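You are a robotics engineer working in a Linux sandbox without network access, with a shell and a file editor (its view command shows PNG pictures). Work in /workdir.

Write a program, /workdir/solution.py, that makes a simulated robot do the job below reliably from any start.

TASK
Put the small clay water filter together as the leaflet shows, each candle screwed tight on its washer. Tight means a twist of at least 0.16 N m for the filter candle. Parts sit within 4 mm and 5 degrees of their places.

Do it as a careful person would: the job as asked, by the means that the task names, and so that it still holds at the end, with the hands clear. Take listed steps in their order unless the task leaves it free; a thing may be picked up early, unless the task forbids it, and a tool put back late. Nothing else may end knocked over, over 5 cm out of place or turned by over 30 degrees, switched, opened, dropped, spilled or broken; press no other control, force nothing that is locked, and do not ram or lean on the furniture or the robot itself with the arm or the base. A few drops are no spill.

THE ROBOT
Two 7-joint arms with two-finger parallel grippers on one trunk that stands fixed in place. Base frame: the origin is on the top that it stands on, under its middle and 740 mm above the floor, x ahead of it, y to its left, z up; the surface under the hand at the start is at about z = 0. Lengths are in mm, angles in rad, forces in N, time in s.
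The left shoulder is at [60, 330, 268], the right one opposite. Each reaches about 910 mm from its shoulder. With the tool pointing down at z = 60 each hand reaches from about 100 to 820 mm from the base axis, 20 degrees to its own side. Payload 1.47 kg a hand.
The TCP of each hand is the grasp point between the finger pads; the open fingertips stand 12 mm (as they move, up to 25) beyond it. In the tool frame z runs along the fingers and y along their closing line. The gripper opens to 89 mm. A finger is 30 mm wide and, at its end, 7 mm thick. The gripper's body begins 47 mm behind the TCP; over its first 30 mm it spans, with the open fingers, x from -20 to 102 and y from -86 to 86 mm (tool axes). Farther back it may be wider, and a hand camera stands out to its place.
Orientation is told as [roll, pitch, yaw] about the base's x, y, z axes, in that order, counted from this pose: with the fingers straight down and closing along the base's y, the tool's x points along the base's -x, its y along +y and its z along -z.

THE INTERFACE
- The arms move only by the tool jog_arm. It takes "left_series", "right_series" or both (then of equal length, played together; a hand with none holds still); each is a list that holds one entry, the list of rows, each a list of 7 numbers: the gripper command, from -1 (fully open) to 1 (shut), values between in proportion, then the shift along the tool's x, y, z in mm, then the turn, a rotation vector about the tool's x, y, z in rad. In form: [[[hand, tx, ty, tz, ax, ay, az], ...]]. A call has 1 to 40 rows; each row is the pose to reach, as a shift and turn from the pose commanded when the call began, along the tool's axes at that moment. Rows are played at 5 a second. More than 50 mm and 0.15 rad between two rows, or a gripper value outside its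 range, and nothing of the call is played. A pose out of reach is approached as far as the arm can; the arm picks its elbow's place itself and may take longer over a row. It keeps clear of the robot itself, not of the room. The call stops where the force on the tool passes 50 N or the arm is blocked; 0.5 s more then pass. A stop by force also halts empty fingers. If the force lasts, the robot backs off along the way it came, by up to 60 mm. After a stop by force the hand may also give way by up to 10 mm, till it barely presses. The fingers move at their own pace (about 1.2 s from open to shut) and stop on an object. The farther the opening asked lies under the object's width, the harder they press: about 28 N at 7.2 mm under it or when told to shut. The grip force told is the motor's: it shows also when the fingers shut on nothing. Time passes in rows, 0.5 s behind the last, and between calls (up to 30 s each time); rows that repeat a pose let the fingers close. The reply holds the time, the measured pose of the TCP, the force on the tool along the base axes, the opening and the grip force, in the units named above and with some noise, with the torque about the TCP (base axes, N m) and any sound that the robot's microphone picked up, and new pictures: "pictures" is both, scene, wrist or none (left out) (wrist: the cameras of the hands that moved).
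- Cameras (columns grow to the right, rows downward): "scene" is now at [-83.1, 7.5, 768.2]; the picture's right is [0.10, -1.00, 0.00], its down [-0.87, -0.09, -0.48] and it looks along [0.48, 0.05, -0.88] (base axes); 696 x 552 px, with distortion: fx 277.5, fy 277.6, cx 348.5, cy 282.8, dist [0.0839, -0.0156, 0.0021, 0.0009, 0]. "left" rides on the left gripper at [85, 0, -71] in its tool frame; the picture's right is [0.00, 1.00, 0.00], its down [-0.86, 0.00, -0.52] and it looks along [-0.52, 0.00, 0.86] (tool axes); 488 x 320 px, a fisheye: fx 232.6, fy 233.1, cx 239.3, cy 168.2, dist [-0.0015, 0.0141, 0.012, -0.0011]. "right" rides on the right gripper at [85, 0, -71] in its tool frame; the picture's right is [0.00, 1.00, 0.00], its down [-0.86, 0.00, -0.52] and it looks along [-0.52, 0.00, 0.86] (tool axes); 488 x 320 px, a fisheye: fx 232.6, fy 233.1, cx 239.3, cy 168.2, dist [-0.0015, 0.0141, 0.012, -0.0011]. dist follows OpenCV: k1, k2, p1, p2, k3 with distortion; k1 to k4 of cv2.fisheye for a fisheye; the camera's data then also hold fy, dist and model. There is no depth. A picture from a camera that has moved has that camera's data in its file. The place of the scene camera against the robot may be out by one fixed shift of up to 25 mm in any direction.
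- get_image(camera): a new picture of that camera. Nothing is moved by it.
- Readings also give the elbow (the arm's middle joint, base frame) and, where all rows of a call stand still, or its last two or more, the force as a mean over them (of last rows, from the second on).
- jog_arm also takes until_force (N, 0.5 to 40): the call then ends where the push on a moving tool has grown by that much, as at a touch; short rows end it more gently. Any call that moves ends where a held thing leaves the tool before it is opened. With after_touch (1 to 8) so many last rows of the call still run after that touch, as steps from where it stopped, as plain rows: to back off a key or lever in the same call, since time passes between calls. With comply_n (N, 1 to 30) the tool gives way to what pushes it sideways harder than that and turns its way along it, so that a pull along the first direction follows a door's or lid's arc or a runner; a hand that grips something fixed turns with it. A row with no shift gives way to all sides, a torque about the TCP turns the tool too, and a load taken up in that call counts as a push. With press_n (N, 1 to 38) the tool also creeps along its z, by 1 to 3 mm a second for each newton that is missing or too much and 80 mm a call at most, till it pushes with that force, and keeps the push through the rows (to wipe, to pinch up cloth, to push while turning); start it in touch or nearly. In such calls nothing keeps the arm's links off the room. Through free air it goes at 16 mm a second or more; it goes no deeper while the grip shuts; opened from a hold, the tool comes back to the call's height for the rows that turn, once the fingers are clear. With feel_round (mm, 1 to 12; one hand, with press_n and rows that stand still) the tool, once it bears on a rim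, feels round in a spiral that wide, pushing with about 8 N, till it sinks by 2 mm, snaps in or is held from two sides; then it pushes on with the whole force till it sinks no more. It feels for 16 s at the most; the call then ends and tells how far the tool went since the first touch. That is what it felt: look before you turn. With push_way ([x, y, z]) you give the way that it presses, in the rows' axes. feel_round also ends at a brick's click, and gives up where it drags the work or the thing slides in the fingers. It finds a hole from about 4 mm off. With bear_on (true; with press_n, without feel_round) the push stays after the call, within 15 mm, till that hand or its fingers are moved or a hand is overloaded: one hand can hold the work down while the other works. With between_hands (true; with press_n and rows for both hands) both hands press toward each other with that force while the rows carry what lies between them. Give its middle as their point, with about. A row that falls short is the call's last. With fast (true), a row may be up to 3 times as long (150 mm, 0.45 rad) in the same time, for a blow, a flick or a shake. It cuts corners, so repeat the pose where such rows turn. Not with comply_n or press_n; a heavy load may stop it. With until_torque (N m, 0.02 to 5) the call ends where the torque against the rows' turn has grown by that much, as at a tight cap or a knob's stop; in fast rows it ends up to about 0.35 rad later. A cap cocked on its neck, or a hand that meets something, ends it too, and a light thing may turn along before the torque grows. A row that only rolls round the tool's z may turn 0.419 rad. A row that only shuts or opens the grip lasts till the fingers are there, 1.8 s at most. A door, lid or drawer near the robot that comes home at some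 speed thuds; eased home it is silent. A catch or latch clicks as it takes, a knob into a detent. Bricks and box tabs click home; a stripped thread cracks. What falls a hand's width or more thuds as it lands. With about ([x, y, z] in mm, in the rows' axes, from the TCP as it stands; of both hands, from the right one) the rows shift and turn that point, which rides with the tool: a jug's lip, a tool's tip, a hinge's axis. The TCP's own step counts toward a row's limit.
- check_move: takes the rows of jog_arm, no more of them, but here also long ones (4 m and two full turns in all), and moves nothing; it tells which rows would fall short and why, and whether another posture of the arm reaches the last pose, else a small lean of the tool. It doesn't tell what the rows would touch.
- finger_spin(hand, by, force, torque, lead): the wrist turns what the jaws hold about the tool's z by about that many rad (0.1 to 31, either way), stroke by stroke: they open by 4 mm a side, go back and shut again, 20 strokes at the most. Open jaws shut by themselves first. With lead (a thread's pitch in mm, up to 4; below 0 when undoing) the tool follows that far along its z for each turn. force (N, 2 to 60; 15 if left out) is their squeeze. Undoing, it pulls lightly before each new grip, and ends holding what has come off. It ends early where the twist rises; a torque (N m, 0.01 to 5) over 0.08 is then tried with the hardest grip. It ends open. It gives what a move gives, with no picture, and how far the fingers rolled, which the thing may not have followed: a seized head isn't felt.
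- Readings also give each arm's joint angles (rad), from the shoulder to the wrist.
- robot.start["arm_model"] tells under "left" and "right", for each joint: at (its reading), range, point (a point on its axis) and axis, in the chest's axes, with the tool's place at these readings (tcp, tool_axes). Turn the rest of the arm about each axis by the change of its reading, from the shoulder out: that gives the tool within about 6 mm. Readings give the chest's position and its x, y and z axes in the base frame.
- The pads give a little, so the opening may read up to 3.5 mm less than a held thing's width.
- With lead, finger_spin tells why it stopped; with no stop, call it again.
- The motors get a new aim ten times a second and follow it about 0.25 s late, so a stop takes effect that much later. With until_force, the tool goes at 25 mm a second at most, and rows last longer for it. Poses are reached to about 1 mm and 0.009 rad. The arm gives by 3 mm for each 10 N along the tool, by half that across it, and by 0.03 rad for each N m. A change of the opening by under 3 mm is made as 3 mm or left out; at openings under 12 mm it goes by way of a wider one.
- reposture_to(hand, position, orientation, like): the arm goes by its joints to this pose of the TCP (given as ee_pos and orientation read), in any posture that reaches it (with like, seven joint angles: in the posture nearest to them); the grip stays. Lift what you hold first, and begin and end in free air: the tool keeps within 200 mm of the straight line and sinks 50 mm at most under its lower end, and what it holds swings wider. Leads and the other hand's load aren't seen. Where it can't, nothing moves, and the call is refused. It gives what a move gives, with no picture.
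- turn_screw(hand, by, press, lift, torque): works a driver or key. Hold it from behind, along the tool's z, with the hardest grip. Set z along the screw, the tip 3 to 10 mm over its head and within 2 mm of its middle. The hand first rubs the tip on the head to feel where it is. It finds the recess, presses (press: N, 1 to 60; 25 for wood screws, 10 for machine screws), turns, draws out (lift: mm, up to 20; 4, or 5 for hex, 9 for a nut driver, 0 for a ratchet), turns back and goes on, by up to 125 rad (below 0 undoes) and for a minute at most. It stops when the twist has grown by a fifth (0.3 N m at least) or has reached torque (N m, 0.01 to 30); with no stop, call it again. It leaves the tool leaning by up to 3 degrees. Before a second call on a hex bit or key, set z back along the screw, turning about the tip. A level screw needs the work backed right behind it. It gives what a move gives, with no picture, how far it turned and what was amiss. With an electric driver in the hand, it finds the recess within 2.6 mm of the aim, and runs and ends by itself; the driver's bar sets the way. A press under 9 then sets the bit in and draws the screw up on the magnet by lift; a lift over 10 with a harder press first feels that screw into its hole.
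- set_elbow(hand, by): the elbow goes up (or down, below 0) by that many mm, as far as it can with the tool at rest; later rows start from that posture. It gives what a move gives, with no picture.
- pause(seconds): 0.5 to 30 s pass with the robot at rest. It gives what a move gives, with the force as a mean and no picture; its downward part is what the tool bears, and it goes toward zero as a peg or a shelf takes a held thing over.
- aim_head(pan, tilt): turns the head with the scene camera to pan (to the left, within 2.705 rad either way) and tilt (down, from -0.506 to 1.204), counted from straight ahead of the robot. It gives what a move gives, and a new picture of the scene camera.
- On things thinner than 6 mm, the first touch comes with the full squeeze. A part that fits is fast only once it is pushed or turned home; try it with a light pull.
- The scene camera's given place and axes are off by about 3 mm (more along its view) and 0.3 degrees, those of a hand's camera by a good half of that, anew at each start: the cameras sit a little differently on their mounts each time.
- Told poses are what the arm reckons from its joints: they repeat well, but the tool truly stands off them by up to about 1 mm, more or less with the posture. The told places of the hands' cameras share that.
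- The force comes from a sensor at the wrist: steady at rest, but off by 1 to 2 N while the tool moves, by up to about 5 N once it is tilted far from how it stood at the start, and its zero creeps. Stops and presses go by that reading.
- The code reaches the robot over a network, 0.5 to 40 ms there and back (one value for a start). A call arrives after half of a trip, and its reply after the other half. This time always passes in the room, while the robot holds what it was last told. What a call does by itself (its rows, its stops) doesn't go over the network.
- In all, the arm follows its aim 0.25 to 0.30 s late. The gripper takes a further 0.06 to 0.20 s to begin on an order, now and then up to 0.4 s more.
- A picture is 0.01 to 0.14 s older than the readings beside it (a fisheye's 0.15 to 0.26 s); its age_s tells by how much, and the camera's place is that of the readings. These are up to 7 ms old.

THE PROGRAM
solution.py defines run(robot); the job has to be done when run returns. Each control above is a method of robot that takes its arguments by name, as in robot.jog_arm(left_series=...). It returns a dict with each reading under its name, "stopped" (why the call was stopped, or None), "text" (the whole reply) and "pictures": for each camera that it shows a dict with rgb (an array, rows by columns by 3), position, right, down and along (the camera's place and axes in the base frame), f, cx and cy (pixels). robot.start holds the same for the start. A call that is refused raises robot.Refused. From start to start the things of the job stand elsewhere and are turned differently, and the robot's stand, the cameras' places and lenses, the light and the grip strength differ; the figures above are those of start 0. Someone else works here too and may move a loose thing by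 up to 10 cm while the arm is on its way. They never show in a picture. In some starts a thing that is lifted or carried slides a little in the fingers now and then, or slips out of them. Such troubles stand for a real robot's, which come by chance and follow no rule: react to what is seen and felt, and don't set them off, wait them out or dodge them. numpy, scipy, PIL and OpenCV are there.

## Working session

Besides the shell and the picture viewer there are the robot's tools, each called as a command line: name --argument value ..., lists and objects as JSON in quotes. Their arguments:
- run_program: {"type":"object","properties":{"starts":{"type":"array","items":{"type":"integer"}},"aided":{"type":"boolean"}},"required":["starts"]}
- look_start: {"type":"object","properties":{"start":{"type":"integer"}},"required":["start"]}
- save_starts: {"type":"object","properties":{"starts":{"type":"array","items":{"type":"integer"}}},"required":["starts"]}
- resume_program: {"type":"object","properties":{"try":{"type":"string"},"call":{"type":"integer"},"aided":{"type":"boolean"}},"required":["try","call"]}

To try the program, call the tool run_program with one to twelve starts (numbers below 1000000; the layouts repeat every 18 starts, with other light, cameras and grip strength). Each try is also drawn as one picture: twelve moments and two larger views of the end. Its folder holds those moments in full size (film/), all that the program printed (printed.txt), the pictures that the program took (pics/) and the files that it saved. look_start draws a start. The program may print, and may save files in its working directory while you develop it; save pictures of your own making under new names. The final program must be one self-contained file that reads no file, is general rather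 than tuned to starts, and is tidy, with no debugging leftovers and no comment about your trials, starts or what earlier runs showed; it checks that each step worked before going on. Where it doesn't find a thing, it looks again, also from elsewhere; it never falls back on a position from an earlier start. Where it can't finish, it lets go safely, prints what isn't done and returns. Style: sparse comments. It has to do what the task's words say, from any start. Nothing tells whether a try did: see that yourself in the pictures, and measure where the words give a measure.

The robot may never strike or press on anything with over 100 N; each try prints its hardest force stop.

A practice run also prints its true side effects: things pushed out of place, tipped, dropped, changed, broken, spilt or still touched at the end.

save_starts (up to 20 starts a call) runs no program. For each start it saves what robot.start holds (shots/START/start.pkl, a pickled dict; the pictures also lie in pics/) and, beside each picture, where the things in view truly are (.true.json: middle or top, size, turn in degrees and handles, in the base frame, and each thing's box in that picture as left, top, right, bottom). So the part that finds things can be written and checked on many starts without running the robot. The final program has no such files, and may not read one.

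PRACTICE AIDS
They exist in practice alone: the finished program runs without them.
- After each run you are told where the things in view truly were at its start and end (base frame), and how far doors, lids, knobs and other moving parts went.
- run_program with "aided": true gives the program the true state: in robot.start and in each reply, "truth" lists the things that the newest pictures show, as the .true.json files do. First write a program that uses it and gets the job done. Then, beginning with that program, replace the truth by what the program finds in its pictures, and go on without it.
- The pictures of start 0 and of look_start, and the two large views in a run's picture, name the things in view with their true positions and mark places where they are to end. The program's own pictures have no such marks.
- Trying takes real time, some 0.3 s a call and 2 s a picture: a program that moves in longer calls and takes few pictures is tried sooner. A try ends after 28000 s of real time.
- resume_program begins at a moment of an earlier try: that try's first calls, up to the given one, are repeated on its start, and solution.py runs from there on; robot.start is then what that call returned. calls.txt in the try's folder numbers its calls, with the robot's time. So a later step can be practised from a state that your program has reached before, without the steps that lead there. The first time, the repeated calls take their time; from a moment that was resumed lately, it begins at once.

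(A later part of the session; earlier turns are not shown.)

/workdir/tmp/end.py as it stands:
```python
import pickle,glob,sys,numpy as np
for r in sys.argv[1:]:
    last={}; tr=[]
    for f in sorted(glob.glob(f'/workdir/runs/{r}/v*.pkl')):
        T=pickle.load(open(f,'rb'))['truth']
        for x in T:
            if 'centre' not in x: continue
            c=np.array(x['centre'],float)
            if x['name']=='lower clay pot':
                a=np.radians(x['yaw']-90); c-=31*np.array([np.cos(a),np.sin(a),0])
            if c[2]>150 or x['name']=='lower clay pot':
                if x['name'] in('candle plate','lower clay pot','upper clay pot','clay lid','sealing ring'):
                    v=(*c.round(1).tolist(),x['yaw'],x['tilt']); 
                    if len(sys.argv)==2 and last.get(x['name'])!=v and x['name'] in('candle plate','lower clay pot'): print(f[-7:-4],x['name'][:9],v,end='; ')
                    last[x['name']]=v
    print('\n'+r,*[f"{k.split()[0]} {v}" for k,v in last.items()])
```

```bash
cd /workdir && cat src/b_vision.py
```

```text
# ---------------------------------------------------------------- vision

def ramp(x, low, high):
    return np.clip((x - low) / (high - low), 0, 1)


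def sample(image, uv):
    points = np.ascontiguousarray(uv, np.float32).reshape(-1, 2)
    points = np.vstack([points, np.zeros((-len(points) % 1024 or 1024, 2), np.float32)]).reshape(-1, 1024, 2)
    values = cv2.remap(image, points, None, cv2.INTER_LINEAR, borderValue=0)
    return values.ravel()[:uv.size // 2].reshape(uv.shape[:-1])


def camera_pose(picture):
    axes = np.array([picture["right"], picture["down"], picture["along"]], float).T
    return np.array(picture["position"], float), Rotation.from_matrix(axes).as_matrix()


class View:
    """A picture with its camera, its colour classes and the parts of it that the hand hides."""

    def __init__(self, picture, arm=None):
        self.arm, self.pose = arm, arm.pose if arm else camera_pose(picture)
        self.focal = np.array([picture["f"], picture.get("fy", picture["f"])])
        self.centre = np.array([picture["cx"], picture["cy"]])
        self.lens, self.fisheye = np.array(picture["dist"], float), picture.get("model") == "fisheye"
        self.rgb = rgb = self.balanced(np.asarray(picture["rgb"], np.float32))
        r, g, b = cv2.split(rgb)
        least, most = rgb.min(2), rgb.max(2)
        bright = np.clip(np.percentile(least, 97), 170, 250)
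        red, grey = ramp((r - g) / (r + 15), 0.25, 0.42), ramp(least / (most + 1), 0.65, 0.8)
        self.member = {
            "clay": red, "red": red, "blue": ramp((b - g) / (b + 25), 0.2, 0.3),
            "board": ramp((g - r) / (g + 15), 0.1, 0.18) * ramp((b - g) / (b + 25), 0.3, 0.22),
            "white": ramp(cv2.blur(least, (3, 3)) / bright, 0.6, 0.8) * grey,
            "black": ramp(most / bright, 0.4, 0.27) * (1 - red)}
        self.shaded = {**self.member, "white": 0.6 * self.member["white"] + 0.4 * grey * ramp(least / bright, 0.1, 0.25)}
        r, g, b = cv2.split(22 * np.sqrt(rgb + 4))
        self.contrast = {"clay": r - g, "red": r - 2 * g + b, "blue": b - 1.2 * g + 0.2 * r,
                         "white": 1.4 * least - 0.4 * most, "black": -most}
        self.open = np.zeros(r.shape, np.float32)
        self.open[2:-2, 2:-2] = 1
        if arm:
            self.hide_hand()

    @staticmethod
    def balanced(rgb):
        grey = rgb[(rgb.min(2) > 0.72 * rgb.max(2)) & (rgb.min(2) > 60) & (rgb.max(2) < 240)]
        if len(grey) < 2000:
            return rgb
        return rgb / np.median(grey / grey.mean(1, keepdims=True), 0)

    def hide_hand(self):
        rows, columns = np.indices(self.open.shape)
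        self.open[np.hypot(columns - self.centre[0], rows - self.centre[1]) > 245] = 0
        eye = self.camera()[0]
        for centre, radius in zip(*placed(finger_spheres(self.arm.width), *self.pose)):
            ring = centre + (radius + 1.5) * heading(fan(10)) @ swing(UP, unit(centre - eye)).T
            cv2.fillConvexPoly(self.open, self.project(ring).round().astype(np.int32), 0)
        self.open[-15:] = 0

    def camera(self, mount=None):
        """Place and axes, corrected by the error of the mount (a shift and a turn in the tool frame)."""
        if not self.arm:
            return self.pose
        mount, (p, R) = self.arm.mount if mount is None else mount, self.pose
        return p + R @ (self.arm.eye + mount[:3]), R @ turn(mount[3:]) @ self.arm.eye_axes

    def project(self, points, mount=None):
        eye, axes = self.camera(mount)
        local = (points - eye) @ axes
        k = self.lens
        if self.fisheye:
            off = np.hypot(local[..., 0], local[..., 1]) + 1e-9
            angle = np.arctan2(off, local[..., 2])
            bent = angle * np.polyval([*k[::-1], 1], np.minimum(angle, 1.3) ** 2)
            return local[..., :2] * (bent / off)[..., None] * self.focal + self.centre
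        x, y = np.moveaxis(np.clip(local[..., :2] / np.maximum(local[..., 2:], 1), -1.6, 1.6), -1, 0)
        r2 = x * x + y * y
        gain = 1 + r2 * (k[0] + r2 * (k[1] + r2 * k[4]))
        return np.stack([x * gain + 2 * k[2] * x * y + k[3] * (r2 + 2 * x * x),
                         y * gain + k[2] * (r2 + 2 * y * y) + 2 * k[3] * x * y], -1) * self.focal + self.centre


def evidence(views, colour, points):
    """How much of the colour the views show at the points, and how many views see them."""
    total = count = 0
    for view in views:
        uv = view.project(points)
        seen = sample(view.open, uv)
        if colour not in ("clay", "red"):
            seen = seen * (1 - 0.8 * sample(view.member["clay"], uv))
        total, count = total + seen * sample(view.member[colour], uv), count + seen
    return total / (count + 0.05), count


def in_sight(eye, points, occluders):
    ways, far = unit(eye - points), norm(eye - points, axis=-1)
    run, free = np.full(far.shape, 2.0), np.ones(far.shape, bool)
    for _ in range(22 if occluders else 0):
        gap = np.min([o.gap(points + ways * np.minimum(run, far)[..., None]) for o in occluders], 0)
        free &= gap > 0
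        run += np.maximum(gap, 2.5)
    return free


def outline(thing, eye):
    """Points where the thing's sections end as seen from the eye: (colour, points, outward ways), in its own frame."""
    eye = (eye - thing.p) @ thing.R
    out, parts = heading(fan(int(20 + 1.2 * thing.radius))), []
    for colour, rows in thing.sections:
        corners = np.vstack([rows[:, [2, 0]], rows[::-1][:, [1, 0]]])
        sides = np.roll(corners, -1, 0) - corners
        normals = unit(sides[:, ::-1] * [1, -1])
        points, ways = [], []
        for (r, h), side, normal, before in zip(corners, sides, normals, np.roll(normals, 1, 0)):
            if r == 0:
                continue
            ring = out * r + UP * h
            a, b = (out * n[0] + UP * n[1] for n in (before, normal))
            face_a, face_b = (np.sum(n * (eye - ring), 1) for n in (a, b))
            edge = face_a * face_b < 0
            if before[0] * normal[1] > before[1] * normal[0]:
                points.append(ring[edge])
                ways.append(unit(a * np.abs(face_b)[:, None] + b * np.abs(face_a)[:, None])[edge])
            grazing = (r * normal[0] + (h - eye[2]) * normal[1]) / (np.hypot(*eye[:2]) * normal[0] + 1e-9)
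            if normal[0] > 0.1 and abs(grazing) < 1:
                k = np.arange(2, norm(side), 4)[:, None] / norm(side)
                for radial in heading(bearing(eye) + np.array([-1, 1]) * np.arccos(grazing)):
                    points.append(radial * (r + k * side[0]) + UP * (h + k * side[1]))
                    ways.append(np.tile(radial * normal[0] + UP * normal[1], (len(k), 1)))
        parts.append((colour, np.vstack(points), np.vstack(ways)))
    return parts


def edges(thing, view, reach, occluders):
    """The thing's outline points that should show in the view, with the colour edge nearest to each."""
    eye, found = view.camera()[0], []
    reach = max(reach, np.ceil(330 / norm(eye - thing.middle)))
    steps = np.arange(-reach, reach + 0.1, 0.5)
    for colour, local, ways in outline(thing, eye):
        points, ways = local @ thing.R.T + thing.p, ways @ thing.R.T
        uv = view.project(points)
        normals = unit(view.project(points + 0.3 * ways) - uv)

        def along(image, shift):
            return sample(image, uv[:, None] + normals[:, None] * (steps + shift)[:, None])

        inside, outside = along(view.shaded[colour], -2), along(view.shaded[colour], 2.5)
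        drop = along(view.contrast[colour], -1) - along(view.contrast[colour], 1)
        fit = drop * ramp(inside - outside, 0.0, 0.4) * (1 - 0.4 * (steps / reach) ** 2)
        rows, best = np.arange(len(uv)), np.clip(fit.argmax(1), 1, len(steps) - 2)
        window = np.abs(steps - steps[best, None]) <= 1.01
        weight = np.maximum(drop - 0.5 * drop[rows, best, None], 0) * window + 1e-6 * window
        offset = (weight * steps).sum(1) / weight.sum(1)
        keep = (along(view.open, 0)[:, len(steps) // 2] > 0.99) & (along(view.open, 0)[rows, best] > 0.99)
        beside = points + ways * 1.5
        keep &= (outside.min(1) < 0.7) & in_sight(eye, beside, [thing] + occluders)
        keep &= in_sight(2 * beside - eye, beside, [thing.part(colour)])
        found.append(np.column_stack([local, uv + normals * offset[:, None], normals, ramp(fit[rows, best], 12, 40)])[keep])
    return np.vstack(found)


def descend(residuals, x, weights, scale):
    """Gauss-Newton; the first residuals have the weights and are outliers well beyond the scale."""
    for _ in range(5):
        r = residuals(x)
        w = np.ones(len(r))
        w[:len(weights)] = weights / (1 + (r[:len(weights)] / scale) ** 2)
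        J = np.stack([residuals(x + e) - r for e in np.eye(len(x)) * 1e-3], 1) * 1e3
        J = np.vstack([J * w[:, None], 0.03 * np.eye(len(x))])
        x = x - np.linalg.lstsq(J, np.r_[r * w, np.zeros(len(x))], rcond=None)[0]
    return x


def fit(thing, views, prior, occluders=(), reaches=(9, 5, 3, 2), marks=(), calibrate=False, within=np.inf):
    """Moves the thing onto its edges in the views and returns the share of its outline that then lies on one.

    prior(thing) gives residuals for what is known of its pose; marks are (view, point of the thing, pixel).
    With calibrate, the mount error of the views' camera is fitted too. Only edges within that radius count."""
    sight_lines = np.vstack([np.linspace(thing.middle, view.camera()[0], 16) for view in views])
    occluders = [o for o in occluders if o is not thing and o.gap(sight_lines).min() < thing.radius + thing.height / 2 + 20]
    arm, scale = views[0].arm, np.array([1, 1, 1, 100, 100, 100])
    for reach in reaches:
        matches = [m[norm(m[:, :2], axis=1) < within] for m in (edges(thing, view, reach, occluders) for view in views)]
        strength = np.concatenate([m[:, 7] for m in matches])
        if strength.sum() < 8:
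            return 0.0
        weights = np.concatenate([m[:, 7] * np.sqrt(40 / (20 + len(m))) for m in matches])
        middle, axes = thing.middle, thing.R

        def residuals(x):
            thing.R = axes @ turn(x[3:6] / 100)
            thing.p = middle + x[:3] - thing.axis * thing.height / 2
            mount = x[7:] / scale if calibrate else None
            rows = [np.sum((v.project(m[:, :3] @ thing.R.T + thing.p, mount) - m[:, 3:5]) * m[:, 5:7], 1) + x[6]
                    for v, m in zip(views, matches)]
            rows += [3 * (v.project(thing.p + thing.R @ point, mount) - uv) for v, point, uv in marks]
            rows += [prior(thing), [x[5] * (0.01 if marks else 1000), x[6] / 0.15]]
            return np.concatenate(rows + ([x[7:] / [2, 2, 2, 0.3, 0.3, 0.3]] if calibrate else []))

        x = descend(residuals, np.r_[np.zeros(7), arm.mount * scale if calibrate else []], weights, 0.3 + 0.35 * reach)
        misses = residuals(x)[:len(weights)]
        if calibrate:
            arm.mount = x[7:] / scale
    slack = [np.full(len(m), max(0.65 * reaches[-1], 220 / norm(v.camera()[0] - thing.middle))) for v, m in zip(views, matches)]
    hits = (np.abs(misses) < np.concatenate(slack)) & (strength > 0.3)
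    by_view = np.split(hits, np.cumsum([len(m) for m in matches])[:-1])
    return float(min([hits.sum() / (len(hits) + 6)] + [part.mean() + 0.25 for part in by_view if len(part) > 20]))


def near(expected, across, height, tilt):
    """A prior: the thing has about the expected place, height and slope (mm, mm, degrees)."""
    middle, axis = expected.middle, expected.axis.copy()
    slope = np.radians([tilt, tilt, 500] if abs(axis[2]) > 0.7 else [500, 500, tilt])
    return lambda thing: np.r_[(thing.middle - middle) / [across, across, height], (thing.axis - axis) / slope]


def visible(view, points, occluders):
    return (sample(view.open, view.project(points)) > 0.99) & in_sight(view.camera()[0], points, occluders)


def stud_spots(plate, view, studs, occluders):
    """A map of small dark spots in the plane of the studs' tops, 4 cells to the mm; None where no stud shows."""
    if not visible(view, plate.studs[studs] + UP, occluders).any():
        return None
    line = np.arange(-240, 241) / 4
    cells = np.stack([*np.meshgrid(line, line), np.full((len(line), len(line)), STUD_TOP)], -1)
    uv = view.project(cells @ plate.R.T + plate.p)
    dark = np.where(sample(view.open, uv) > 0.99, sample(view.contrast["black"], uv), -255).astype(np.float32)
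    core = cv2.GaussianBlur(dark, None, 4)
    halo = np.zeros((41, 41), np.uint8)
    cv2.circle(halo, (20, 20), 19, 1)
    return core - cv2.dilate(core, halo)


def fit_plate(plate, views, prior, occluders=(), studs=(0, 1, 2), calibrate=False):
    """Fits the plate, and its turn by the dark bores of the given studs; returns the quality and the studs seen."""
    studs, occluders = list(studs), [o for o in occluders if o is not plate]
    quality = fit(plate, views, prior, occluders, calibrate=calibrate)
    maps = [(view, stud_spots(plate, view, studs, occluders)) for view in views if studs and quality > 0.4]
    maps = [(view, spots) for view, spots in maps if spots is not None]
    if not maps:
        return quality, []
    turns = np.radians(np.arange(-60, 60))
    cells = 240 + 4 * STUD_CIRCLE * heading(turns[:, None] + fan(3)[studs])[..., :2]
    found = sum(np.maximum(sample(cv2.dilate(spots, np.ones((9, 9))), cells), 0).sum(1) for _, spots in maps).argmax()
    marks, seen = [], set()
    for (view, spots), (stud, cell) in itertools.product(maps, zip(studs, cells[found].round().astype(int))):
        patch = spots[cell[1] - 16:cell[1] + 17, cell[0] - 16:cell[0] + 17]
        if patch.max() > 15:
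            moments = cv2.moments(np.maximum(patch - 0.5 * patch.max(), 0))
            spot = (cell - 256 + np.array([moments["m10"], moments["m01"]]) / moments["m00"]) / 4
            marks.append((view, STUDS[stud], view.project(plate.p + plate.R @ [*spot, STUD_TOP])))
            seen.add(stud)
    if marks:
        plate.R = plate.R @ turn(UP * turns[found])
        quality = fit(plate, views, prior, occluders, (3, 2), marks, calibrate)
    return quality, sorted(seen)


# Circles that should (or, with a negative weight, should not) show a colour: (colour, height, radius, weight).
PATTERNS = {
    "lower pot": [("clay", 142, 74, 0.7), ("clay", 80, 82, 0.3), ("clay", 142, 105, -0.6)],
    "upper pot": [("clay", 115, 77, 0.7), ("clay", 60, 82, 0.3), ("clay", 115, 105, -0.6)],
    "lid": [("clay", 12, 74, 0.5), ("clay", 20, 35, 0.5), ("clay", 12, 98, -0.6)],
    "plate": [("white", 28, 77, 0.5), ("white", 12, 25, 0.5), ("white", 28, 97, -0.6)],
    "ring": [("black", 4, 74, 1.0), ("black", 4, 58, -0.4), ("black", 4, 90, -0.4)],
    "washer": [("red", 3, 12.7, 1.0), ("red", 3, 26, -0.8), ("red", 3, 1, -0.3)],
    "candle": [("blue", 7, 14, 0.4), ("white", 30, 14, 0.2), ("white", 55, 14, 0.2), ("white", 78, 14, 0.2),
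               ("white", 55, 36, -0.2)],
}


def grid(centre, radius, step):
    line = np.arange(-radius, radius + 1, step)
    cells = np.stack([*np.meshgrid(line, line), np.zeros((len(line), len(line)))], -1).reshape(-1, 3)
    return cells[norm(cells, axis=1) <= radius] + flat(centre)


def peaks(points, scores, apart, count):
    scores, best = np.array(scores), []
    while len(best) < count and len(scores) and scores.max() > 0.35:
        best.append(scores.argmax())
        scores[norm(points - points[best[-1]], axis=1) < apart] = 0
    return best


def guesses(kind, views, area, levels):
    """Likely poses of such a thing resting at one of the levels, best first; area(step) gives the places to try."""
    model, pattern = Thing(kind, np.zeros(3)), PATTERNS[kind]
    around = heading(fan(16 if model.radius > 30 else 8))
    cells = area({"ring": 3, "washer": 3, "candle": 5}.get(kind, 7))
    stances = [(0.0, [np.eye(3)], pattern[0][0], np.array([pattern[0][2], 0, pattern[0][1]]))]
    if kind == "candle":
        stances = [(0.0, [np.eye(3)], "white", UP * 78), (model.height, [FINGERS_DOWN], "blue", UP * 7),
                   (model.radius, [swing(UP, way) for way in heading(fan(24))], "blue", UP * 7)]
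    things, scores = [], []
    for level, (rise, turns, telltale, anchor) in itertools.product(levels, stances):
        spots = cells + UP * (level + rise + (turns[0] @ anchor)[2])
        spots = spots[evidence(views, telltale, spots)[0] > 0.45]
        for R in turns if len(spots) else []:
            p = spots - R @ anchor
            score = sum(weight * evidence(views, colour, p[:, None] + (around * r + UP * h) @ R.T)[0].mean(1)
                        for colour, h, r, weight in pattern)
            for i in peaks(p, score, 0.8 * model.radius, 12):
                things.append(Thing(kind, p[i], R))
                scores.append(score[i])
    return [(scores[i], things[i]) for i in peaks(np.array([t.middle for t in things]), scores, 0.5 * model.radius, 80)]


def overlap(thing, other, depth=9.0):
    if isinstance(other, Thing):
        alike = other.kind == thing.kind or min(thing.radius, other.radius) > 30
        if alike and norm(thing.middle - other.middle) < min(60, 1.2 * thing.radius) or thing.gap(other.skin()).min() < -depth:
            return True
    return other.gap(np.vstack([thing.skin(), thing.middle])).min() < -depth


def likeness(thing, views, occluders):
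    """The share of the thing's surface in sight that has its colour, for the colour that fares worst."""
    shares = []
    for colour in {colour for colour, _ in thing.sections}:
        right = count = 0
        for view in views:
            eye, (points, normals) = view.camera()[0], thing.part(colour).faces()
            seen = (np.sum(unit(eye - points) * normals, 1) > 0.3) & visible(view, points + normals, occluders + [thing])
            lit = seen * np.clip(0.3 + 1.5 * normals[:, 2], 0.2, 1)
            right, count = right + lit @ ramp(sample(view.shaded[colour], view.project(points)), 0, 0.8), count + lit.sum()
        shares.append((right + 1.5) / (count + 2))
    return min(shares)


def detect(kind, count, views, area, levels, known, vacant=()):
    """Up to so many such things that fit the views and aren't among the known; at vacant places they must fit well."""
    found, doubtful, tries = [], [], 0
    for score, thing in guesses(kind, views, area, levels):
        if len(found) == count or tries == 4 * count + 3:
            break
        others = [o for o in known + found if o.gap(thing.middle) < 260]
        if any(overlap(thing, o, 15) for o in others):
            continue
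        close = sorted(views, key=lambda v: norm(v.camera()[0] - thing.middle))
        close = [v for v in close if visible(v, thing.skin(), others).mean() > 0.35][:3]
        if not close:
            continue
        tries += 1
        quality = fit(thing, close, near(thing, 30, 3, 4 if kind == "candle" else 2), others, (12, 7, 4, 3))
        quality *= ramp(likeness(thing, close, others), 0.2, 0.6) * ramp(score, -0.2, 0.65)
        if quality > 0.45 and not any(overlap(thing, o) for o in others):
            found += [thing] * bool(quality > 0.72)
            doubtful += [(quality, thing)] * all(norm(thing.middle - spot) > 30 for spot in vacant)
    for _, thing in sorted(doubtful, key=lambda pair: -pair[0]):
        if len(found) < count and not any(overlap(thing, o) for o in found):
            found.append(thing)
    return found


def find_tap(pot, views):
    """The way that the lower pot's tap points, from its blue handle."""
    ways = heading(fan(180))
    spots = pot.p + np.array([ways * r + UP * TAP_HEIGHT for r in (120, 130, 140, 148)])
    shown = evidence(views, "blue", spots)[0].mean(0)
    best = np.convolve(np.tile(shown, 3), np.ones(3), "same")[180:360].argmax()
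    close = degrees_between(ways, ways[best]) < 9
    return unit(shown[close] @ ways[close] + 1e-3 * ways[best])


def find_board(views):
    line = np.arange(-900, 1100, 4.0)
    cells = np.stack([*np.meshgrid(line, line), np.full((len(line), len(line)), BOARD_TOP)], -1)
    blue = (evidence(views, "board", cells)[0] > 0.55).astype(np.uint8)
    blue = cv2.morphologyEx(blue, cv2.MORPH_OPEN, np.ones((3, 3), np.uint8))
    count, labels, stats, _ = cv2.connectedComponentsWithStats(cv2.dilate(blue, np.ones((9, 9), np.uint8)))
    if count < 2:
        return None
    points = cells[(labels == 1 + stats[1:, cv2.CC_STAT_AREA].argmax()) & (blue > 0)][:, :2]
    centre, size, angle = cv2.minAreaRect(points.astype(np.float32))
    if max(size) < 500:
        return None
    return Board([*centre, 0], np.radians(angle + (0 if size[0] > size[1] else 90)))


def find_leaflet(views, board):
    """The leaflet beside the board, from its bright face and the step in brightness round it."""
    slope = np.array([Leaflet.FRONT, 0, -Leaflet.HEIGHT])

    def on_face(poses, spots):
        across, lower = np.transpose(spots)
        yaw = poses[:, 2:]
        return (flat(poses)[:, None] + heading(yaw + np.pi / 2) * across[:, None] * Leaflet.HALF_WIDTH
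                + heading(yaw) * lower[:, None] * slope[0] + UP * (Leaflet.HEIGHT + lower[:, None] * slope[2]))

    def border(inset):
        k, side = np.linspace(0.1, 0.9, 6), 1 - inset / Leaflet.HALF_WIDTH
        ends = inset / norm(slope), 1 - inset / norm(slope)
        return [(2 * x - 1, end) for x in k for end in ends] + [(s * side, x) for x in k for s in (-1, 1)]

    def step(poses, width):
        total = 0
        for view in views:
            inner, outer = (view.project(on_face(poses, border(d))) for d in (width, -width))
            seen = sample(view.open, inner) * sample(view.open, outer)
            white = view.member["white"]
            total = total + (seen * (sample(white, inner) - sample(white, outer))).sum(1)
        return total

    poses = np.array([[*board.point(u, side * v)[:2], bearing(-side * board.axes[1]) + yaw] for side in (-1, 1)
                      for u in range(-600, 601, 20) for v in range(260, 520, 15) for yaw in (-0.3, -0.15, 0, 0.15, 0.3)])
    face, count = evidence(views, "white", on_face(poses, list(itertools.product((-0.85, 0, 0.85), (0.4, 0.95)))))
    poses = poses[(face.mean(1) > 0.5) & (count.mean(1) > 1)]
    if not len(poses):
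        return None
    for width in (16, 10, 6, 4):
        best = poses[step(poses, width).argmax()]
        poses = best + np.array(list(itertools.product(range(-3, 4), repeat=3))) * [1, 1, 1 / 200] * width / 3
    return Leaflet(best, best[2]) if step(best[None], 6)[0] > 8 else None
```

```bash
cd /workdir && cat src/a_geometry.py; cat dev/harness.py; cat build.sh lg.sh tw.sh
```

```text
"""Assembles the clay water filter: plate, washers, candles, sealing ring, upper pot, lid."""
import collections
import contextlib
import functools
import heapq
import itertools

import cv2
import numpy as np
from numpy.linalg import norm
from scipy.spatial.transform import Rotation

UP = np.array([0.0, 0.0, 1.0])
FINGERS_DOWN = np.diag([-1.0, 1.0, -1.0])
HANDS = ("left", "right")
FULL_OPEN = 88.9
BOARD_TOP = 12.0
STUD_CIRCLE, STUD_TOP, PLATE_FLOOR, STUD_ENTRY = 42.3, 29.0, 12.0, 6.5
STUD_LENGTH = STUD_TOP - PLATE_FLOOR
TAP_HEIGHT, LID_SPIGOT, PLATE_LEAD = 74.0, 8.0, 0.6


class Failed(Exception):
    """A step did not work."""


class Blocked(Failed):
    """There is no room for the hand."""


class Askew(Failed):
    """A thing lies badly in the hand."""


class Lost(Failed):
    """A thing isn't near where it was."""

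    def __init__(self, thing):
        super().__init__(f"the {thing.kind} isn't where it was")
        self.thing = thing


# ---------------------------------------------------------------- geometry

def unit(v):
    v = np.asarray(v, float)
    return v / (norm(v, axis=-1, keepdims=True) + 1e-12)


def turn(rotvec):
    return Rotation.from_rotvec(rotvec).as_matrix()


def rotvec(R):
    return Rotation.from_matrix(R).as_rotvec()


def wrap(angle, period=2 * np.pi):
    return (angle + period / 2) % period - period / 2


def heading(angle):
    angle = np.asarray(angle, float)
    return np.stack([np.cos(angle), np.sin(angle), np.zeros_like(angle)], -1)


def bearing(v):
    return np.arctan2(v[..., 1], v[..., 0])


def flat(v):
    return np.asarray(v, float) * [1, 1, 0]


def degrees_between(a, b):
    return np.degrees(np.arccos(np.clip(np.sum(unit(a) * unit(b), -1), -1, 1)))


def swing(a, b):
    """The least rotation that takes direction a to direction b."""
    normal = np.cross(a, b)
    if norm(normal) < 1e-9:
        normal = np.cross(a, [0.6, 0.8, 0.1])
    return turn(unit(normal) * np.radians(degrees_between(a, b)))


def down(yaw):
    return turn(UP * yaw) @ FINGERS_DOWN


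def fan(count):
    return np.arange(count) * 2 * np.pi / count


def between(a, b, step=20.0, angle=0.1):
    """Evenly spaced poses after pose a, up to and including pose b."""
    spin = rotvec(a[1].T @ b[1])
    n = max(1, int(np.ceil(max(norm(b[0] - a[0]) / step, norm(spin) / angle) - 1e-6)))
    return [(a[0] + (b[0] - a[0]) * k / n, a[1] @ turn(spin * k / n)) for k in range(1, n + 1)]


def box_gap(*outside):
    """Signed distance to a box, from the signed distances to its slabs."""
    outside = np.stack(np.broadcast_arrays(*outside))
    return norm(np.maximum(outside, 0), axis=0) + np.minimum(outside.max(0), 0)


# ---------------------------------------------------------------- things

STUDS = heading(fan(3)) * STUD_CIRCLE + UP * STUD_TOP

# Bodies of revolution: (colour, [(height, inner radius, outer radius), ...]) for each section.
SHAPES = {
    "lower pot": [("clay", [(0, 60, 70), (18, 66, 77), (50, 76, 87.5), (112, 75, 87.5), (130, 69, 81.5), (144, 67.5, 80)])],
    "upper pot": [("clay", [(0, 72.5, 77.5), (13, 72.5, 78.5), (42, 77, 85), (88, 78, 86), (117, 73.7, 81.2)])],
    "lid": [("clay", [(0, 0, 70), (9, 0, 70)]), ("clay", [(9, 0, 84), (12.3, 0, 84), (24, 0, 20)]),
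            ("clay", [(24, 0, 14), (46, 0, 15.5)])],
    "plate": [("white", [(0, 0, 64), (12, 0, 64)]), ("white", [(8, 0, 80), (12, 0, 80)]),
              ("white", [(8, 80.2, 83.8), (30, 80.2, 83.8)])],
    "ring": [("black", [(0, 68.3, 79.3), (4.5, 68.3, 79.3)])],
    "washer": [("red", [(0, 7.3, 17.8), (4, 7.3, 17.8)])],
    "candle": [("blue", [(0, 0, 22.5), (15, 0, 22.5)]), ("white", [(15, 0, 22), (84, 0, 22), (90.5, 0, 16)])],
}


class Thing:
    """A part; p is the middle of its underside and R's third column its axis."""

    def __init__(self, kind, p, R=np.eye(3)):
        self.kind, self.p, self.R = kind, np.array(p, float), np.array(R, float)
        self.sections = [(colour, np.array(rows, float)) for colour, rows in SHAPES[kind]]
        self.height = max(rows[-1, 0] for _, rows in self.sections)
        self.radius = max(rows[:, 2].max() for _, rows in self.sections)

    @property
    def axis(self):
        return self.R[:, 2]

    @property
    def tilt(self):
        return degrees_between(self.axis, UP)

    @property
    def middle(self):
        return self.at(self.height / 2)

    def at(self, height):
        return self.p + self.axis * height

    def copy(self):
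        return Thing(self.kind, self.p, self.R)

    def part(self, colour):
        part = self.copy()
        part.sections = [section for section in self.sections if section[0] == colour]
        return part

    def seen_from(self, pose):
        return Thing(self.kind, pose[1].T @ (self.p - pose[0]), pose[1].T @ self.R)

    def carried_to(self, pose):
        return Thing(self.kind, pose[0] + pose[1] @ self.p, pose[1] @ self.R)

    @property
    def studs(self):
        return self.p + STUDS @ self.R.T

    def gap(self, points):
        local = (points - self.p) @ self.R
        r, h = np.hypot(local[..., 0], local[..., 1]), local[..., 2]
        gaps = []
        for _, rows in self.sections:
            levels, inner, outer = rows.T
            side = r - np.interp(h, levels, outer)
            if inner.any():
                side = np.maximum(side, np.interp(h, levels, inner) - r)
            gaps.append(box_gap(side, np.maximum(levels[0] - h, h - levels[-1])))
        return np.min(gaps, 0)

    def skin(self):
        """Points on the outside."""
        around = heading(fan(16 if self.radius > 30 else 8))
        rings = [around * r + UP * h for _, rows in self.sections for h, _, r in rows]
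        return np.vstack(rings + [around * self.radius + UP * self.height / 2]) @ self.R.T + self.p

    def faces(self):
        """Points in the midst of the outward faces, and their normals."""
        around, points, normals = heading(fan(24)), [], []
        for _, rows in self.sections:
            corners = np.vstack([rows[0, [1, 0]], rows[:, [2, 0]], rows[-1, [1, 0]]])
            for (r, h), (dr, dh) in zip(corners, np.diff(corners, axis=0)):
                points.append(around * (r + dr / 2) + UP * (h + dh / 2))
                normals.append(unit(around * dh - UP * dr))
        return np.vstack(points) @ self.R.T + self.p, np.vstack(normals) @ self.R.T


class Balls:
    """An obstacle made of spheres."""

    def __init__(self, centres, radii):
        self.centres = np.array(centres, float)
        self.radii = np.broadcast_to(radii, len(self.centres))

    def gap(self, points):
        square = (points ** 2).sum(-1)[..., None] - 2 * points @ self.centres.T + (self.centres ** 2).sum(-1)
        return (np.sqrt(np.maximum(square, 0)) - self.radii).min(-1)


class Board:
    """The blue board on the table."""
    HALF = np.array([440.0, 165.0])

    def __init__(self, centre, yaw):
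        self.centre, self.axes = flat(centre), heading([yaw, yaw + np.pi / 2])

    def point(self, along, across):
        return self.centre + along * self.axes[0] + across * self.axes[1] + UP * BOARD_TOP

    def inset(self, points):
        return (self.HALF - np.abs((points - self.centre) @ self.axes.T)).min(-1)

    def level(self, point):
        return BOARD_TOP if self.inset(point) > 0 else 0.0

    def gap(self, points):
        z = points[..., 2]
        return np.minimum(z, box_gap(-self.inset(points), z - BOARD_TOP))


class Leaflet:
    """The leaflet on its easel; p is under the middle of its top edge and it faces along yaw."""
    HALF_WIDTH, HEIGHT, FRONT, BACK = 210.0, 265.0, 153.0, 45.0

    def __init__(self, p, yaw):
        self.p, self.yaw, self.axes = flat(p), yaw, heading([yaw, yaw + np.pi / 2])

    def gap(self, points):
        ahead, side = np.moveaxis((points - self.p) @ self.axes.T, -1, 0)
        above = points[..., 2] - self.HEIGHT
        face = (ahead * self.HEIGHT + above * self.FRONT) / np.hypot(self.HEIGHT, self.FRONT)
        back = (above * self.BACK - ahead * self.HEIGHT) / np.hypot(self.HEIGHT, self.BACK)
        tent = np.where(above > 0, np.hypot(ahead, above), np.maximum(face, back))
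        return box_gap(tent, np.abs(side) - self.HALF_WIDTH)


HEAD_POST = Balls([(-10, 0, z) for z in range(30, 800, 50)], 58)


def clearance(spheres, obstacles):
    """The least gap for each set of spheres; spheres is (centres[..., n, 3], radii[n])."""
    centres, radii = spheres
    return np.min([(o.gap(centres) - radii).min(-1) for o in obstacles], 0)


# ---------------------------------------------------------------- the robot's body

def fingertip(width):
    """How far the fingertips stand beyond the TCP."""
    return float(np.interp(width, [0, 20, 35, 44, 60, 75, FULL_OPEN], [24.5, 25, 24.3, 23.4, 20.8, 17, 12]))


def hand_spheres(width):
    tip, half = fingertip(width), width / 2
    link = np.array([half + 26 - 35, tip - 60.7 + 91])
    knuckle = link * 0.75 + np.array([link[1], -link[0]]) * 0.39
    rows = [(88, 0, -81, 21), (68, 0, -106, 12), (48, 0, -120, 12), (0, 44, -169, 13)]
    for side in (-1, 1):
        rows += [(0, side * 14, -135, 37), (0, side * 22, -100, 32), (0, side * 10, -67, 21), (0, side * 30, -67, 21)]
        rows += [(x, side * 38, -58, 12) for x in (-10, 10)] + [(-43, side * 7, z, 15) for z in (-97, -115)]
        for back, thick in ((3.5, 7), (12, 7), (22, 10), (32, 12)):
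            rows += [(x, side * (half + thick / 2), tip - back, thick / 2) for x in (thick / 2 - 15, 0, 15 - thick / 2)]
        for x in (-5, 5):
            rows += [(x, side * (half + 26), tip - 60.7, 10), (x, side * (half + 11), tip - 46, 9),
                     (x, side * (35 + knuckle[0]), knuckle[1] - 91, 10)]
    rows = np.array(rows, float)
    return rows[:, :3], rows[:, 3]


def finger_spheres(width):
    centres, radii = hand_spheres(width)
    return centres[radii < 12], radii[radii < 12]


def placed(spheres, p, R):
    """Spheres given in the tool frame, at one pose or at many."""
    return spheres[0] @ np.swapaxes(R, -1, -2) + p[..., None, :], spheres[1]


class Chain:
    """Kinematics of one arm, for many postures at once."""

    def __init__(self, start, hand):
        model, chest = start["arm_model"][hand], np.array(start["chest axes"]).T
        origin = np.array(start["chest position"])
        self.point = np.array(model["point"]) @ chest.T + origin
        self.axis = unit(np.array(model["axis"]) @ chest.T)
        self.cross = np.array([np.cross(np.eye(3), a) for a in self.axis])
        self.tcp = chest @ np.array(model["tcp"]) + origin
        self.tool = Rotation.from_matrix(chest @ np.array(model["tool_axes"]).T).as_matrix()
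        self.zero = np.array(model["at"])
        self.low, self.high = np.array(model["range"]).T
        self.shoulder = self.point[0]
        self.pedestal = Balls([flat(self.shoulder) + UP * z for z in range(30, 300, 50)], 75)

    def forward(self, q):
        """TCP positions, tool axes, joint points and joint axes."""
        q = np.atleast_2d(q)
        R, shift = np.tile(np.eye(3), (len(q), 1, 1)), np.zeros((len(q), 3))
        points, axes = np.empty((2, len(q), 7, 3))
        for i, K in enumerate(self.cross):
            points[:, i], axes[:, i] = R @ self.point[i] + shift, R @ self.axis[i]
            angle = (q[:, i] - self.zero[i])[:, None, None]
            R = R @ (np.eye(3) + np.sin(angle) * K + (1 - np.cos(angle)) * K @ K)
            shift = points[:, i] - R @ self.point[i]
        return R @ self.tcp + shift, R @ self.tool, points, axes

    def solve(self, p, R, q, fixed_swivel=False, steps=40):
        """Joint angles that reach the poses from q by least motion, and which of them do."""
        q = np.array(np.atleast_2d(q), float)
        for _ in range(steps):
            tcp, tool, points, axes = self.forward(q)
            error = np.hstack([(p - tcp) / 300, rotvec(R @ tool.transpose(0, 2, 1))])
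            reached = np.abs(error).max(1) < 1e-3
            if reached.all():
                break
            J = np.concatenate([np.cross(axes, tcp[:, None] - points) / 300, axes], 2)
            if fixed_swivel:
                J[:, 2] = 0
            normal = J.transpose(0, 2, 1) @ J + 2e-4 * np.eye(6)
            step = (J @ np.linalg.solve(normal, error[..., None]))[..., 0]
            q += step * np.minimum(1, 0.4 / (np.abs(step).max(1, keepdims=True) + 1e-9))
        return q, reached

    def allowed(self, q, margin=0.1):
        return ((q > self.low + margin) & (q < self.high - margin)).all(-1) & (q[..., 3] > 0.6) & (q[..., 3] < 3.0)

    def postures(self, p, R, swivels=(0.0,)):
        """Postures for the poses, with the third joint at each of the swivels: (index of the pose, joint angles)."""
        p, R = np.atleast_2d(p), np.reshape(R, (-1, 3, 3))
        wrists = [(0, 1.3), (1.5, 1.3), (-1.5, 1.3), (3.0, -1.0)] if (R[:, 2, 2] > -0.8).any() else [(0, 1.3)]
        seeds = [(-0.6 * swivel, 0.3, swivel, 1.6, *wrist, 0) for swivel in swivels for wrist in wrists]
        index, q = np.tile(np.arange(len(p)), len(seeds)), np.repeat(seeds, len(p), 0)
        q[:, 0] += self.axis[0, 2] * bearing(p - 200 * R[:, :, 2] - self.shoulder)[index]
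        tool, _, axes = self.forward(q)[1:]
        q[:, 6] = np.sum(rotvec(R[index] @ tool.transpose(0, 2, 1)) * axes[:, 6], 1)
        q, reached = self.solve(p[index], R[index], q, fixed_swivel=True)
        q[:, [4, 6]] = wrap(q[:, [4, 6]])
        good = reached & self.allowed(q)
        return index[good], q[good]

    def link_spheres(self, q):
        _, tool, points, axes = self.forward(q)
        shoulder, upper, elbow, wrist, flange = (points[:, i] for i in (1, 2, 3, 4, 6))
        forearm = axes[:, 4] * np.sign(np.sum(axes[:, 4] * (wrist - elbow), 1))[:, None]
        housing = shoulder + axes[:, 1] * 78 * self.axis[0, 2]
        rows = [(housing + (upper - shoulder) * k, 46) for k in (0, 0.1, 0.2, 0.3, 0.45)]
        rows += [(shoulder + (upper - shoulder) * k, 44) for k in (0.25, 0.35, 0.45, 0.6, 0.8, 1)]
        rows += [(elbow + axes[:, 3] * d, 56) for d in (-35, 35)]
        rows += [(wrist - forearm * d, 52) for d in (60, 120, 180, 240, 290)]
        rows += [(wrist + axes[:, 5] * d, 48) for d in (-30, 30)]
        rows += [(flange - tool[:, :, 2] * d, 44) for d in (20, 60, 100)]
        return np.stack([c for c, _ in rows], 1), np.array([r for _, r in rows], float)


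# ======== DEV HARNESS (not in the final program)
import pickle, time, os, sys, traceback
np.set_printoptions(precision=1, suppress=True, linewidth=220)
_KIND={'candle plate':'plate','rubber washer':'washer','sealing ring':'ring','upper clay pot':'upper pot','clay lid':'lid','filter candle':'candle','lower clay pot':'lower pot'}
BUDGET=1300; FAILS=7
class _S: n=0; depth=0; f=None; truth=[]; npic=0; cell=None; cpu=0; fails=0
def _log(*a):
    _S.f.write(f'{_S.n:4d} '+' '*_S.depth+' '.join(str(x) for x in a)+'\n'); _S.f.flush()
def _terr(t):
    best=None
    for x in _S.truth:
        if _KIND.get(x['name'])==t.kind and 'centre' in x:
            c=np.array(x['centre'],float)
            if t.kind=='lower pot': c=c-31*heading(np.radians(x['yaw']-90))
            if best is None or norm(t.middle-c)<norm(best[0]): best=(t.middle-c,x['tilt'],x['yaw'])
    return '' if best is None else f' err{best[0]} tt{best[1]} ty{best[2]}'
def _d(x):
    if isinstance(x,Thing): return f'<{x.kind} {x.middle} tilt {x.tilt:.1f}>'
    if isinstance(x,Arm): return x.hand[0].upper()
    if isinstance(x,View): return f'v{x.no}'
    if isinstance(x,(list,tuple)): return '['+','.join(_d(y) for y in x[:4 if x and isinstance(x[0],View) else 1])+']'
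    if isinstance(x,np.ndarray): return str(x) if x.size<=7 else f'a{x.shape}'
    if isinstance(x,float): return f'{x:.3g}'
    return getattr(x,'__name__',None) or (str(x)[:40] if not isinstance(x,functools.partial) else x.func.__name__)
class _Robot:
    def __init__(s,r): s.r=r; s.start=r.start; s.Refused=r.Refused
    def __getattr__(s,name):
        def call(**k):
            _S.n+=1
            if _S.n>BUDGET or _S.fails>FAILS: raise RuntimeError('dev budget')
            try: rep=getattr(s.r,name)(**k)
            except s.Refused as e:
                _log('  . REFUSED STOP',name,str(e)[:80],np.array(k.get('position',0)),np.array(k.get('like',0)),'from',[a.q for a in _S.cell.arms]); raise
            if rep.get('truth'): _S.truth=rep['truth']
            h=k.get('hand') or ('left' if 'left_series' in k else 'right' if 'right_series' in k else None)
            if h:
                opt={a:b for a,b in k.items() if a.startswith('until')}
                _log(f"  . {name[:3]} {h[0]} t{rep['time_s']:.0f}",np.array(rep[h+'_ee_pos']),'w',rep[h+'_gripper_width'],'g',rep[h+'_grasp_force'],'F',np.array(rep[h+'_contact_force']),'Mz',rep[h+'_moment'][2],f"q7 {rep[h+'_joint angles'][6]:.2f}",*([f"LEAF {g:.0f} q{np.array(rep[h+'_joint angles'])*10}"] if _S.cell.leaflet and (g:=clearance(_S.cell.arms[HANDS.index(h)].chain.link_spheres(np.array(rep[h+'_joint angles'])),[_S.cell.leaflet])[0])<20 else []),opt or '',('STOP '+rep['stopped'][:70]) if rep['stopped'] else '',rep.get('heard') or '')
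            elif rep.get('heard'): _log('  . heard',rep['heard'])
            return rep
        return call
_vinit=View.__init__
def _view_init(s,picture,arm=None):
    _vinit(s,picture,arm); s.no=_S.npic; _S.npic+=1
    c=_S.cell
    pickle.dump({'pic':picture,'hand':arm and arm.hand,'pose':s.pose,'eye':arm and (arm.eye,arm.eye_axes),'width':arm and arm.width,'mount':arm and arm.mount.copy(),'truth':_S.truth,
      'things':[(t.kind,t.p.copy(),t.R.copy()) for t in c.things if not(arm and t is arm.held)],'load':arm and arm.load and (arm.load.kind,arm.load.p,arm.load.R),'leaflet':c.leaflet and (c.leaflet.p,c.leaflet.yaw)},open(f'v{s.no:03d}.pkl','wb'))
View.__init__=_view_init
def _wrap(cls,name,after=None,enter=True):
    f=getattr(cls,name)
    @functools.wraps(f)
    def g(s,*a,**k):
        if name=='check_load': _S.qs=[]
        if name=='recover': _S.fails+=0.3 if 'slipped' in str(a[0]) else 1
        if enter: _log('>',name,*[_d(x) for x in a])
        _S.depth+=1
        try: r=f(s,*a,**k)
        except Failed as e:
            _S.depth-=1; _log('!',name,type(e).__name__,e); raise
        _S.depth-=1
        if after: _log('=',name,after(s,r,*a))
        return r
    setattr(cls,name,g)
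_fit=fit
def fit(*a,**k):
    _S.q=q=_fit(*a,**k); _S.qs=getattr(_S,'qs',[])[-8:]+[q]; return q
_wrap(Cell,'measure',lambda s,r,t,v,*a:f"{r} q{_S.q:.2f} {_d(v)} {_d(t)}{_terr(t)}"+(f' yaw {np.degrees(bearing(t.R[:,0])):.1f} {s.studs_seen}' if t.kind=='plate' else ''),False)
_wrap(Cell,'check_load',lambda s,r,a,*x:f"q{_S.qs[0]:.2f}/{max(_S.qs):.2f} {_d(r)} mid {a.load.middle} axis {a.load.axis*57.3}{_terr(a.carried)}",False)
_wrap(Cell,'calibrate',lambda s,r,a,*x:f"q{_S.q:.2f} {a.mount*[1,1,1,573,573,573]}")
_wrap(Cell,'lower',lambda s,r,a,seat,*x:f"{r} off {a.carried.p-seat.p}",False)
_wrap(Cell,'find_missing',lambda s,r,*a:' '.join(_d(t) for t in s.things),False)
_wrap(Arm,'approach',lambda s,r,p,R,c,*a:f"{p[r[0]]} z{R[r[0]][:,2]*10} x{R[r[0]][:,0]*10} cost {c[r[0]]:.1f} q{r[1]}",False)
_wrap(Arm,'ease_out')
_wrap(Arm,'weight',lambda s,r:f'{r:.2f}',False)
_wrap(Arm,'twisting',lambda s,r:f'{r:.3f}',False)
for _n in 'pick hover align let_go observe hunt set_aside hand_over'.split(): _wrap(Cell,_n)
for _n in 'look_again make_room lay_ring set_down secure_candles place_plate place_washer tamp mount_candle take_hold screw centre_plate place_ring nudge_ring stack recover withdraw'.split(): _wrap(Job,_n)
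_wrap(Job,'find_ring',lambda s,r,a,t:f'q{_S.q:.2f} {_d(t)}{_terr(t)}',False)
def _state(job):
    ix=lambda t:job.things.index(t)
    return dict(things=[(t.kind,t.p,t.R) for t in job.things],mounted=[ix(t) for t in job.mounted],board=job.board and (job.board.centre,bearing(job.board.axes[0])),
      leaflet=job.leaflet and (job.leaflet.p,job.leaflet.yaw),rest={k:v for k,v in job.__dict__.items() if isinstance(v,(np.ndarray,float,int))},
      screwer=job.screwer and job.arms.index(job.screwer),arms=[dict(mount=a.mount,aim=a.aim,opening=a.opening) for a in job.arms],reply={k:v for k,v in job.reply.items() if k not in('pictures','truth')},n=_S.n,npic=_S.npic)
_attempt=Job.attempt
def _att(s,step,*a,**k):
    if _S.depth or getattr(_S,'inside',0): return _attempt(s,step,*a,**k)
    _S.step+=1
    if _S.step<_S.first or _S.step>LAST: return
    pickle.dump(_state(s),open(f'state{_S.step}.pkl','wb')); _log('#### step',_S.step,'call',_S.n,f'cpu {time.process_time():.0f}')
    _S.inside=1
    try: return _attempt(s,step,*a,**k)
    finally: _S.inside=0
Job.attempt=_att
_jinit=Job.__init__
def _ji(s,robot):
    if RESUME:
        robot.start=pickle.load(open(f'/workdir/runs/{RESUME[0]}/start.pkl','rb'))
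    pickle.dump(robot.start,open('start.pkl','wb'))
    _jinit(s,robot); _S.cell=s; _S.step=-1; _S.first=0
    if RESUME:
        d=pickle.load(open(f'/workdir/runs/{RESUME[0]}/state{RESUME[1]}.pkl','rb')); _S.first=RESUME[1]; _S.n=d['n']; _S.npic=d['npic']
        s.things=[Thing(*t) for t in d['things']]; s.mounted=[s.things[i] for i in d['mounted']]; s.board=Board(*d['board']); s.leaflet=d['leaflet'] and Leaflet(*d['leaflet'])
        s.__dict__.update(d['rest']); s.reply=d['reply']; s.screwer=None if d.get('screwer') is None else s.arms[d['screwer']]
        for a,x in zip(s.arms,d['arms']): a.__dict__.update(x)
Job.__init__=_ji
_run=run
def run(robot):
    _S.f=open('log.txt','w')
    try: _run(_Robot(robot))
    except Exception: _log(traceback.format_exc()); print(traceback.format_exc()[-(30 if "dev budget" in traceback.format_exc() else 600):])
    _log('#### end',f'cpu {time.process_time():.0f}')
#!/bin/bash
# usage: build.sh final | build.sh [LAST [RUN STEP]]
cd /workdir
cat src/a_geometry.py src/b_vision.py src/c_motion.py src/d_cell.py src/e_steps.py > solution.py
if [ "$1" != final ]; then
  if [ -n "$2" ]; then R="('$2',$3)"; else R=None; fi
  printf "\nLAST=${1:-99}; RESUME=$R\n" >> solution.py; cat dev/harness.py >> solution.py
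fi
python -m py_compile solution.py && python -m pyflakes solution.py 2>/dev/null | head
#!/bin/bash
# lg.sh RUN FROM TO [all]: log lines between call numbers; without "all" plain moves are left out
awk -v a=${2:-0} -v b=${3:-9999} -v all=$4 '$1 ~ /^[0-9]+$/ && $1+0>=a && $1+0<=b && (all!="" || $2!="." || /STOP/)' /workdir/runs/$1*/log.txt | grep -v "find_missing\|> observe\|> align\|> hover\|> let_go" | sed -E "s/STOP stopped in row ([0-9]+).*(force on the tool changed|torque).*/STOP \1/; s/\{'until_//; s/ +/ /g; s/\[ /[/g; s/ \]/]/g" | cut -c1-${W:-150}
#!/bin/bash
for r in "$@"; do echo -n $r; awk '/> screw/{printf "\n  "} /= twisting/{printf "%s ",substr($4,1,length($4)-1)}' /workdir/runs/$r/log.txt; echo; done
```

```bash
cd /workdir && ls runs | tail -24; ./tw.sh $(ls runs | grep 041_); python tmp/end.py $(ls runs | grep 041_) 2>&1 | cut -c1-330
```

```text
037_start2
037_start6
038_start15
039_start15
040_start22
040_start30
040_start34
040_start37
040_start43
040_start44
040_start46
040_start47
041_start104
041_start105
041_start110
041_start111
041_start112
041_start114
041_start116
041_start118
041_start121
041_start122
041_start124
041_start125
041_start104
  0.01 0.03 0.09 0.19 0.21 0.26 0.25 0.33 
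  0.01 0.09 0.15 0.16 0.20 0.20 0.33 
  -0.02 0.12 0.16 0.23 0.26 
041_start105
  -0.01 0.03 0.13 0.18 0.23 0.34 
  -0.01 0.05 0.12 0.18 0.21 0.28 
  -0.03 0.06 0.05 0.05 0.11 0.17 0.21 0.22 0.26 
041_start110
  0.02 0.06 0.08 0.13 0.21 0.26 0.29 
  0.01 0.07 0.14 0.18 0.24 0.28 
  -0.01 0.05 0.14 0.13 0.29 
041_start111
  -0.01 0.08 0.11 0.15 0.16 0.28 
  0.00 0.09 0.09 0.17 0.22 0.25 0.30 
  0.00 0.13 0.17 0.24 0.27 
041_start112
  0.00 0.08 0.11 0.18 0.20 0.34 
  0.03 0.06 0.12 0.20 0.20 0.28 0.26 0.23 0.20 0.14 
  0.04 0.11 0.16 0.21 0.27 0.34 
041_start114
  -0.01 -0.01 0.08 0.16 0.20 0.24 0.29 
  -0.02 0.08 0.13 0.19 0.21 0.25 
  -0.01 0.10 0.11 0.17 0.26 
041_start116
  0.02 0.10 0.12 0.17 0.26 0.27 0.32 
  0.01 0.07 0.10 0.17 0.19 0.25 0.29 
  0.01 0.10 0.14 0.07 0.17 0.20 0.26 0.32 
041_start118
  0.00 0.07 0.15 0.15 0.27 
  -0.04 0.04 0.10 0.12 0.15 0.17 0.25 
  0.01 0.09 0.06 0.13 0.17 0.23 0.18 0.21 0.28 
041_start121
  0.00 0.07 0.18 0.22 0.24 0.33 
  -0.01 0.10 0.14 0.16 0.24 0.30 
  -0.01 0.07 0.06 0.13 0.15 0.22 0.27 
041_start122
  0.01 0.09 0.13 0.19 0.21 0.25 0.31 
  0.02 0.08 0.10 0.17 0.21 0.24 0.27 0.19 0.16 0.14 
  0.01 0.07 0.09 0.14 0.15 0.19 0.30 
041_start124
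  0.01 0.08 0.11 0.17 0.19 0.26 0.29 
  0.01 0.09 0.15 0.20 0.23 0.29 
  0.03 0.10 0.12 0.15 0.19 0.30 
041_start125
  0.00 0.06 0.09 0.17 0.19 0.23 0.26 
  0.00 0.09 0.09 0.21 0.20 0.25 0.28 
  -0.02 0.12 0.07 0.18 0.23 0.27 

041_start104 lower (456.0, 169.0, 85.0, 90.0, 0) candle (457.0, 168.0, 164.0, 88.0, 0) sealing (456.0, 167.0, 164.0, 61.0, 0) upper (458.0, 167.0, 225.0, 86.0, 0) clay (456.0, 168.0, 299.0, 90.0, 0)

041_start105 lower (371.5, 82.3, 85.0, 44.0, 0) candle (372.0, 82.0, 164.0, -75.0, 0) sealing (373.0, 81.0, 164.0, 135.0, 0) upper (372.0, 82.0, 225.0, 44.0, 0) clay (372.0, 80.0, 299.0, -45.0, 0)

041_start110 lower (455.0, 170.0, 85.0, 90.0, 0) candle (454.0, 170.0, 164.0, 91.0, 0) sealing (454.0, 169.0, 164.0, -30.0, 0) upper (455.0, 170.0, 225.0, 55.0, 0) clay (455.0, 170.0, 299.0, 60.0, 0)

041_start111 lower (371.1, 81.9, 85.0, 45.0, 0) candle (373.0, 82.0, 164.0, -75.0, 0) sealing (374.0, 81.0, 164.0, 135.0, 0) upper (372.0, 82.0, 225.0, 61.0, 0) clay (372.0, 82.0, 299.0, -30.0, 0)

041_start112 lower (363.3, 86.8, 85.0, 37.0, 0) candle (364.0, 87.0, 164.0, -75.0, 0) sealing (363.0, 86.0, 164.0, 16.0, 0) upper (364.0, 87.0, 225.0, -31.0, 0) clay (365.0, 87.0, 299.0, -43.0, 0)

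041_start114 lower (371.1, 81.9, 85.0, 45.0, 0) candle (372.0, 82.0, 164.0, -74.0, 0) sealing (371.0, 81.0, 164.0, 15.0, 0) upper (372.0, 82.0, 225.0, -72.0, 0) clay (372.0, 82.0, 299.0, -45.0, 0)

041_start116 lower (454.0, 170.0, 85.0, 90.0, 0) candle (454.0, 170.0, 164.0, 89.0, 0) sealing (453.0, 169.0, 164.0, -31.0, 0) upper (454.0, 170.0, 225.0, 0.0, 0)

041_start118 lower (455.0, 170.0, 85.0, 90.0, 0) candle (455.0, 169.0, 164.0, 91.0, 0) sealing (455.0, 167.0, 164.0, 60.0, 0) upper (455.0, 169.0, 225.0, 0.0, 0) clay (455.0, 170.0, 299.0, 105.0, 0)

041_start121 lower (455.0, 170.0, 85.0, 90.0, 0) candle (454.0, 169.0, 164.0, 90.0, 0) sealing (454.0, 168.0, 164.0, 150.0, 0) upper (455.0, 169.0, 225.0, 1.0, 0) clay (456.0, 169.0, 299.0, 105.0, 0)

041_start122 lower (458.2, 176.8, 85.0, 83.0, 0) candle (459.0, 176.0, 164.0, -150.0, 0) sealing (458.0, 175.0, 164.0, 61.0, 0) upper (459.0, 177.0, 225.0, 40.0, 0) clay (459.0, 176.0, 299.0, 102.0, 0)

041_start124 lower (455.0, 170.0, 85.0, 90.0, 0) candle (454.0, 170.0, 164.0, -30.0, 0) sealing (453.0, 169.0, 164.0, 150.0, 0) upper (456.0, 170.0, 225.0, 135.0, 0) clay (454.0, 172.0, 299.0, 90.0, 0)

041_start125 lower (454.0, 170.0, 85.0, 90.0, 0) candle (455.0, 171.0, 164.0, 90.0, 0) sealing (454.0, 169.0, 164.0, -29.0, 0) upper (455.0, 171.0, 225.0, 0.0, 0) clay (456.0, 171.0, 299.0, 105.0, 0)
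```

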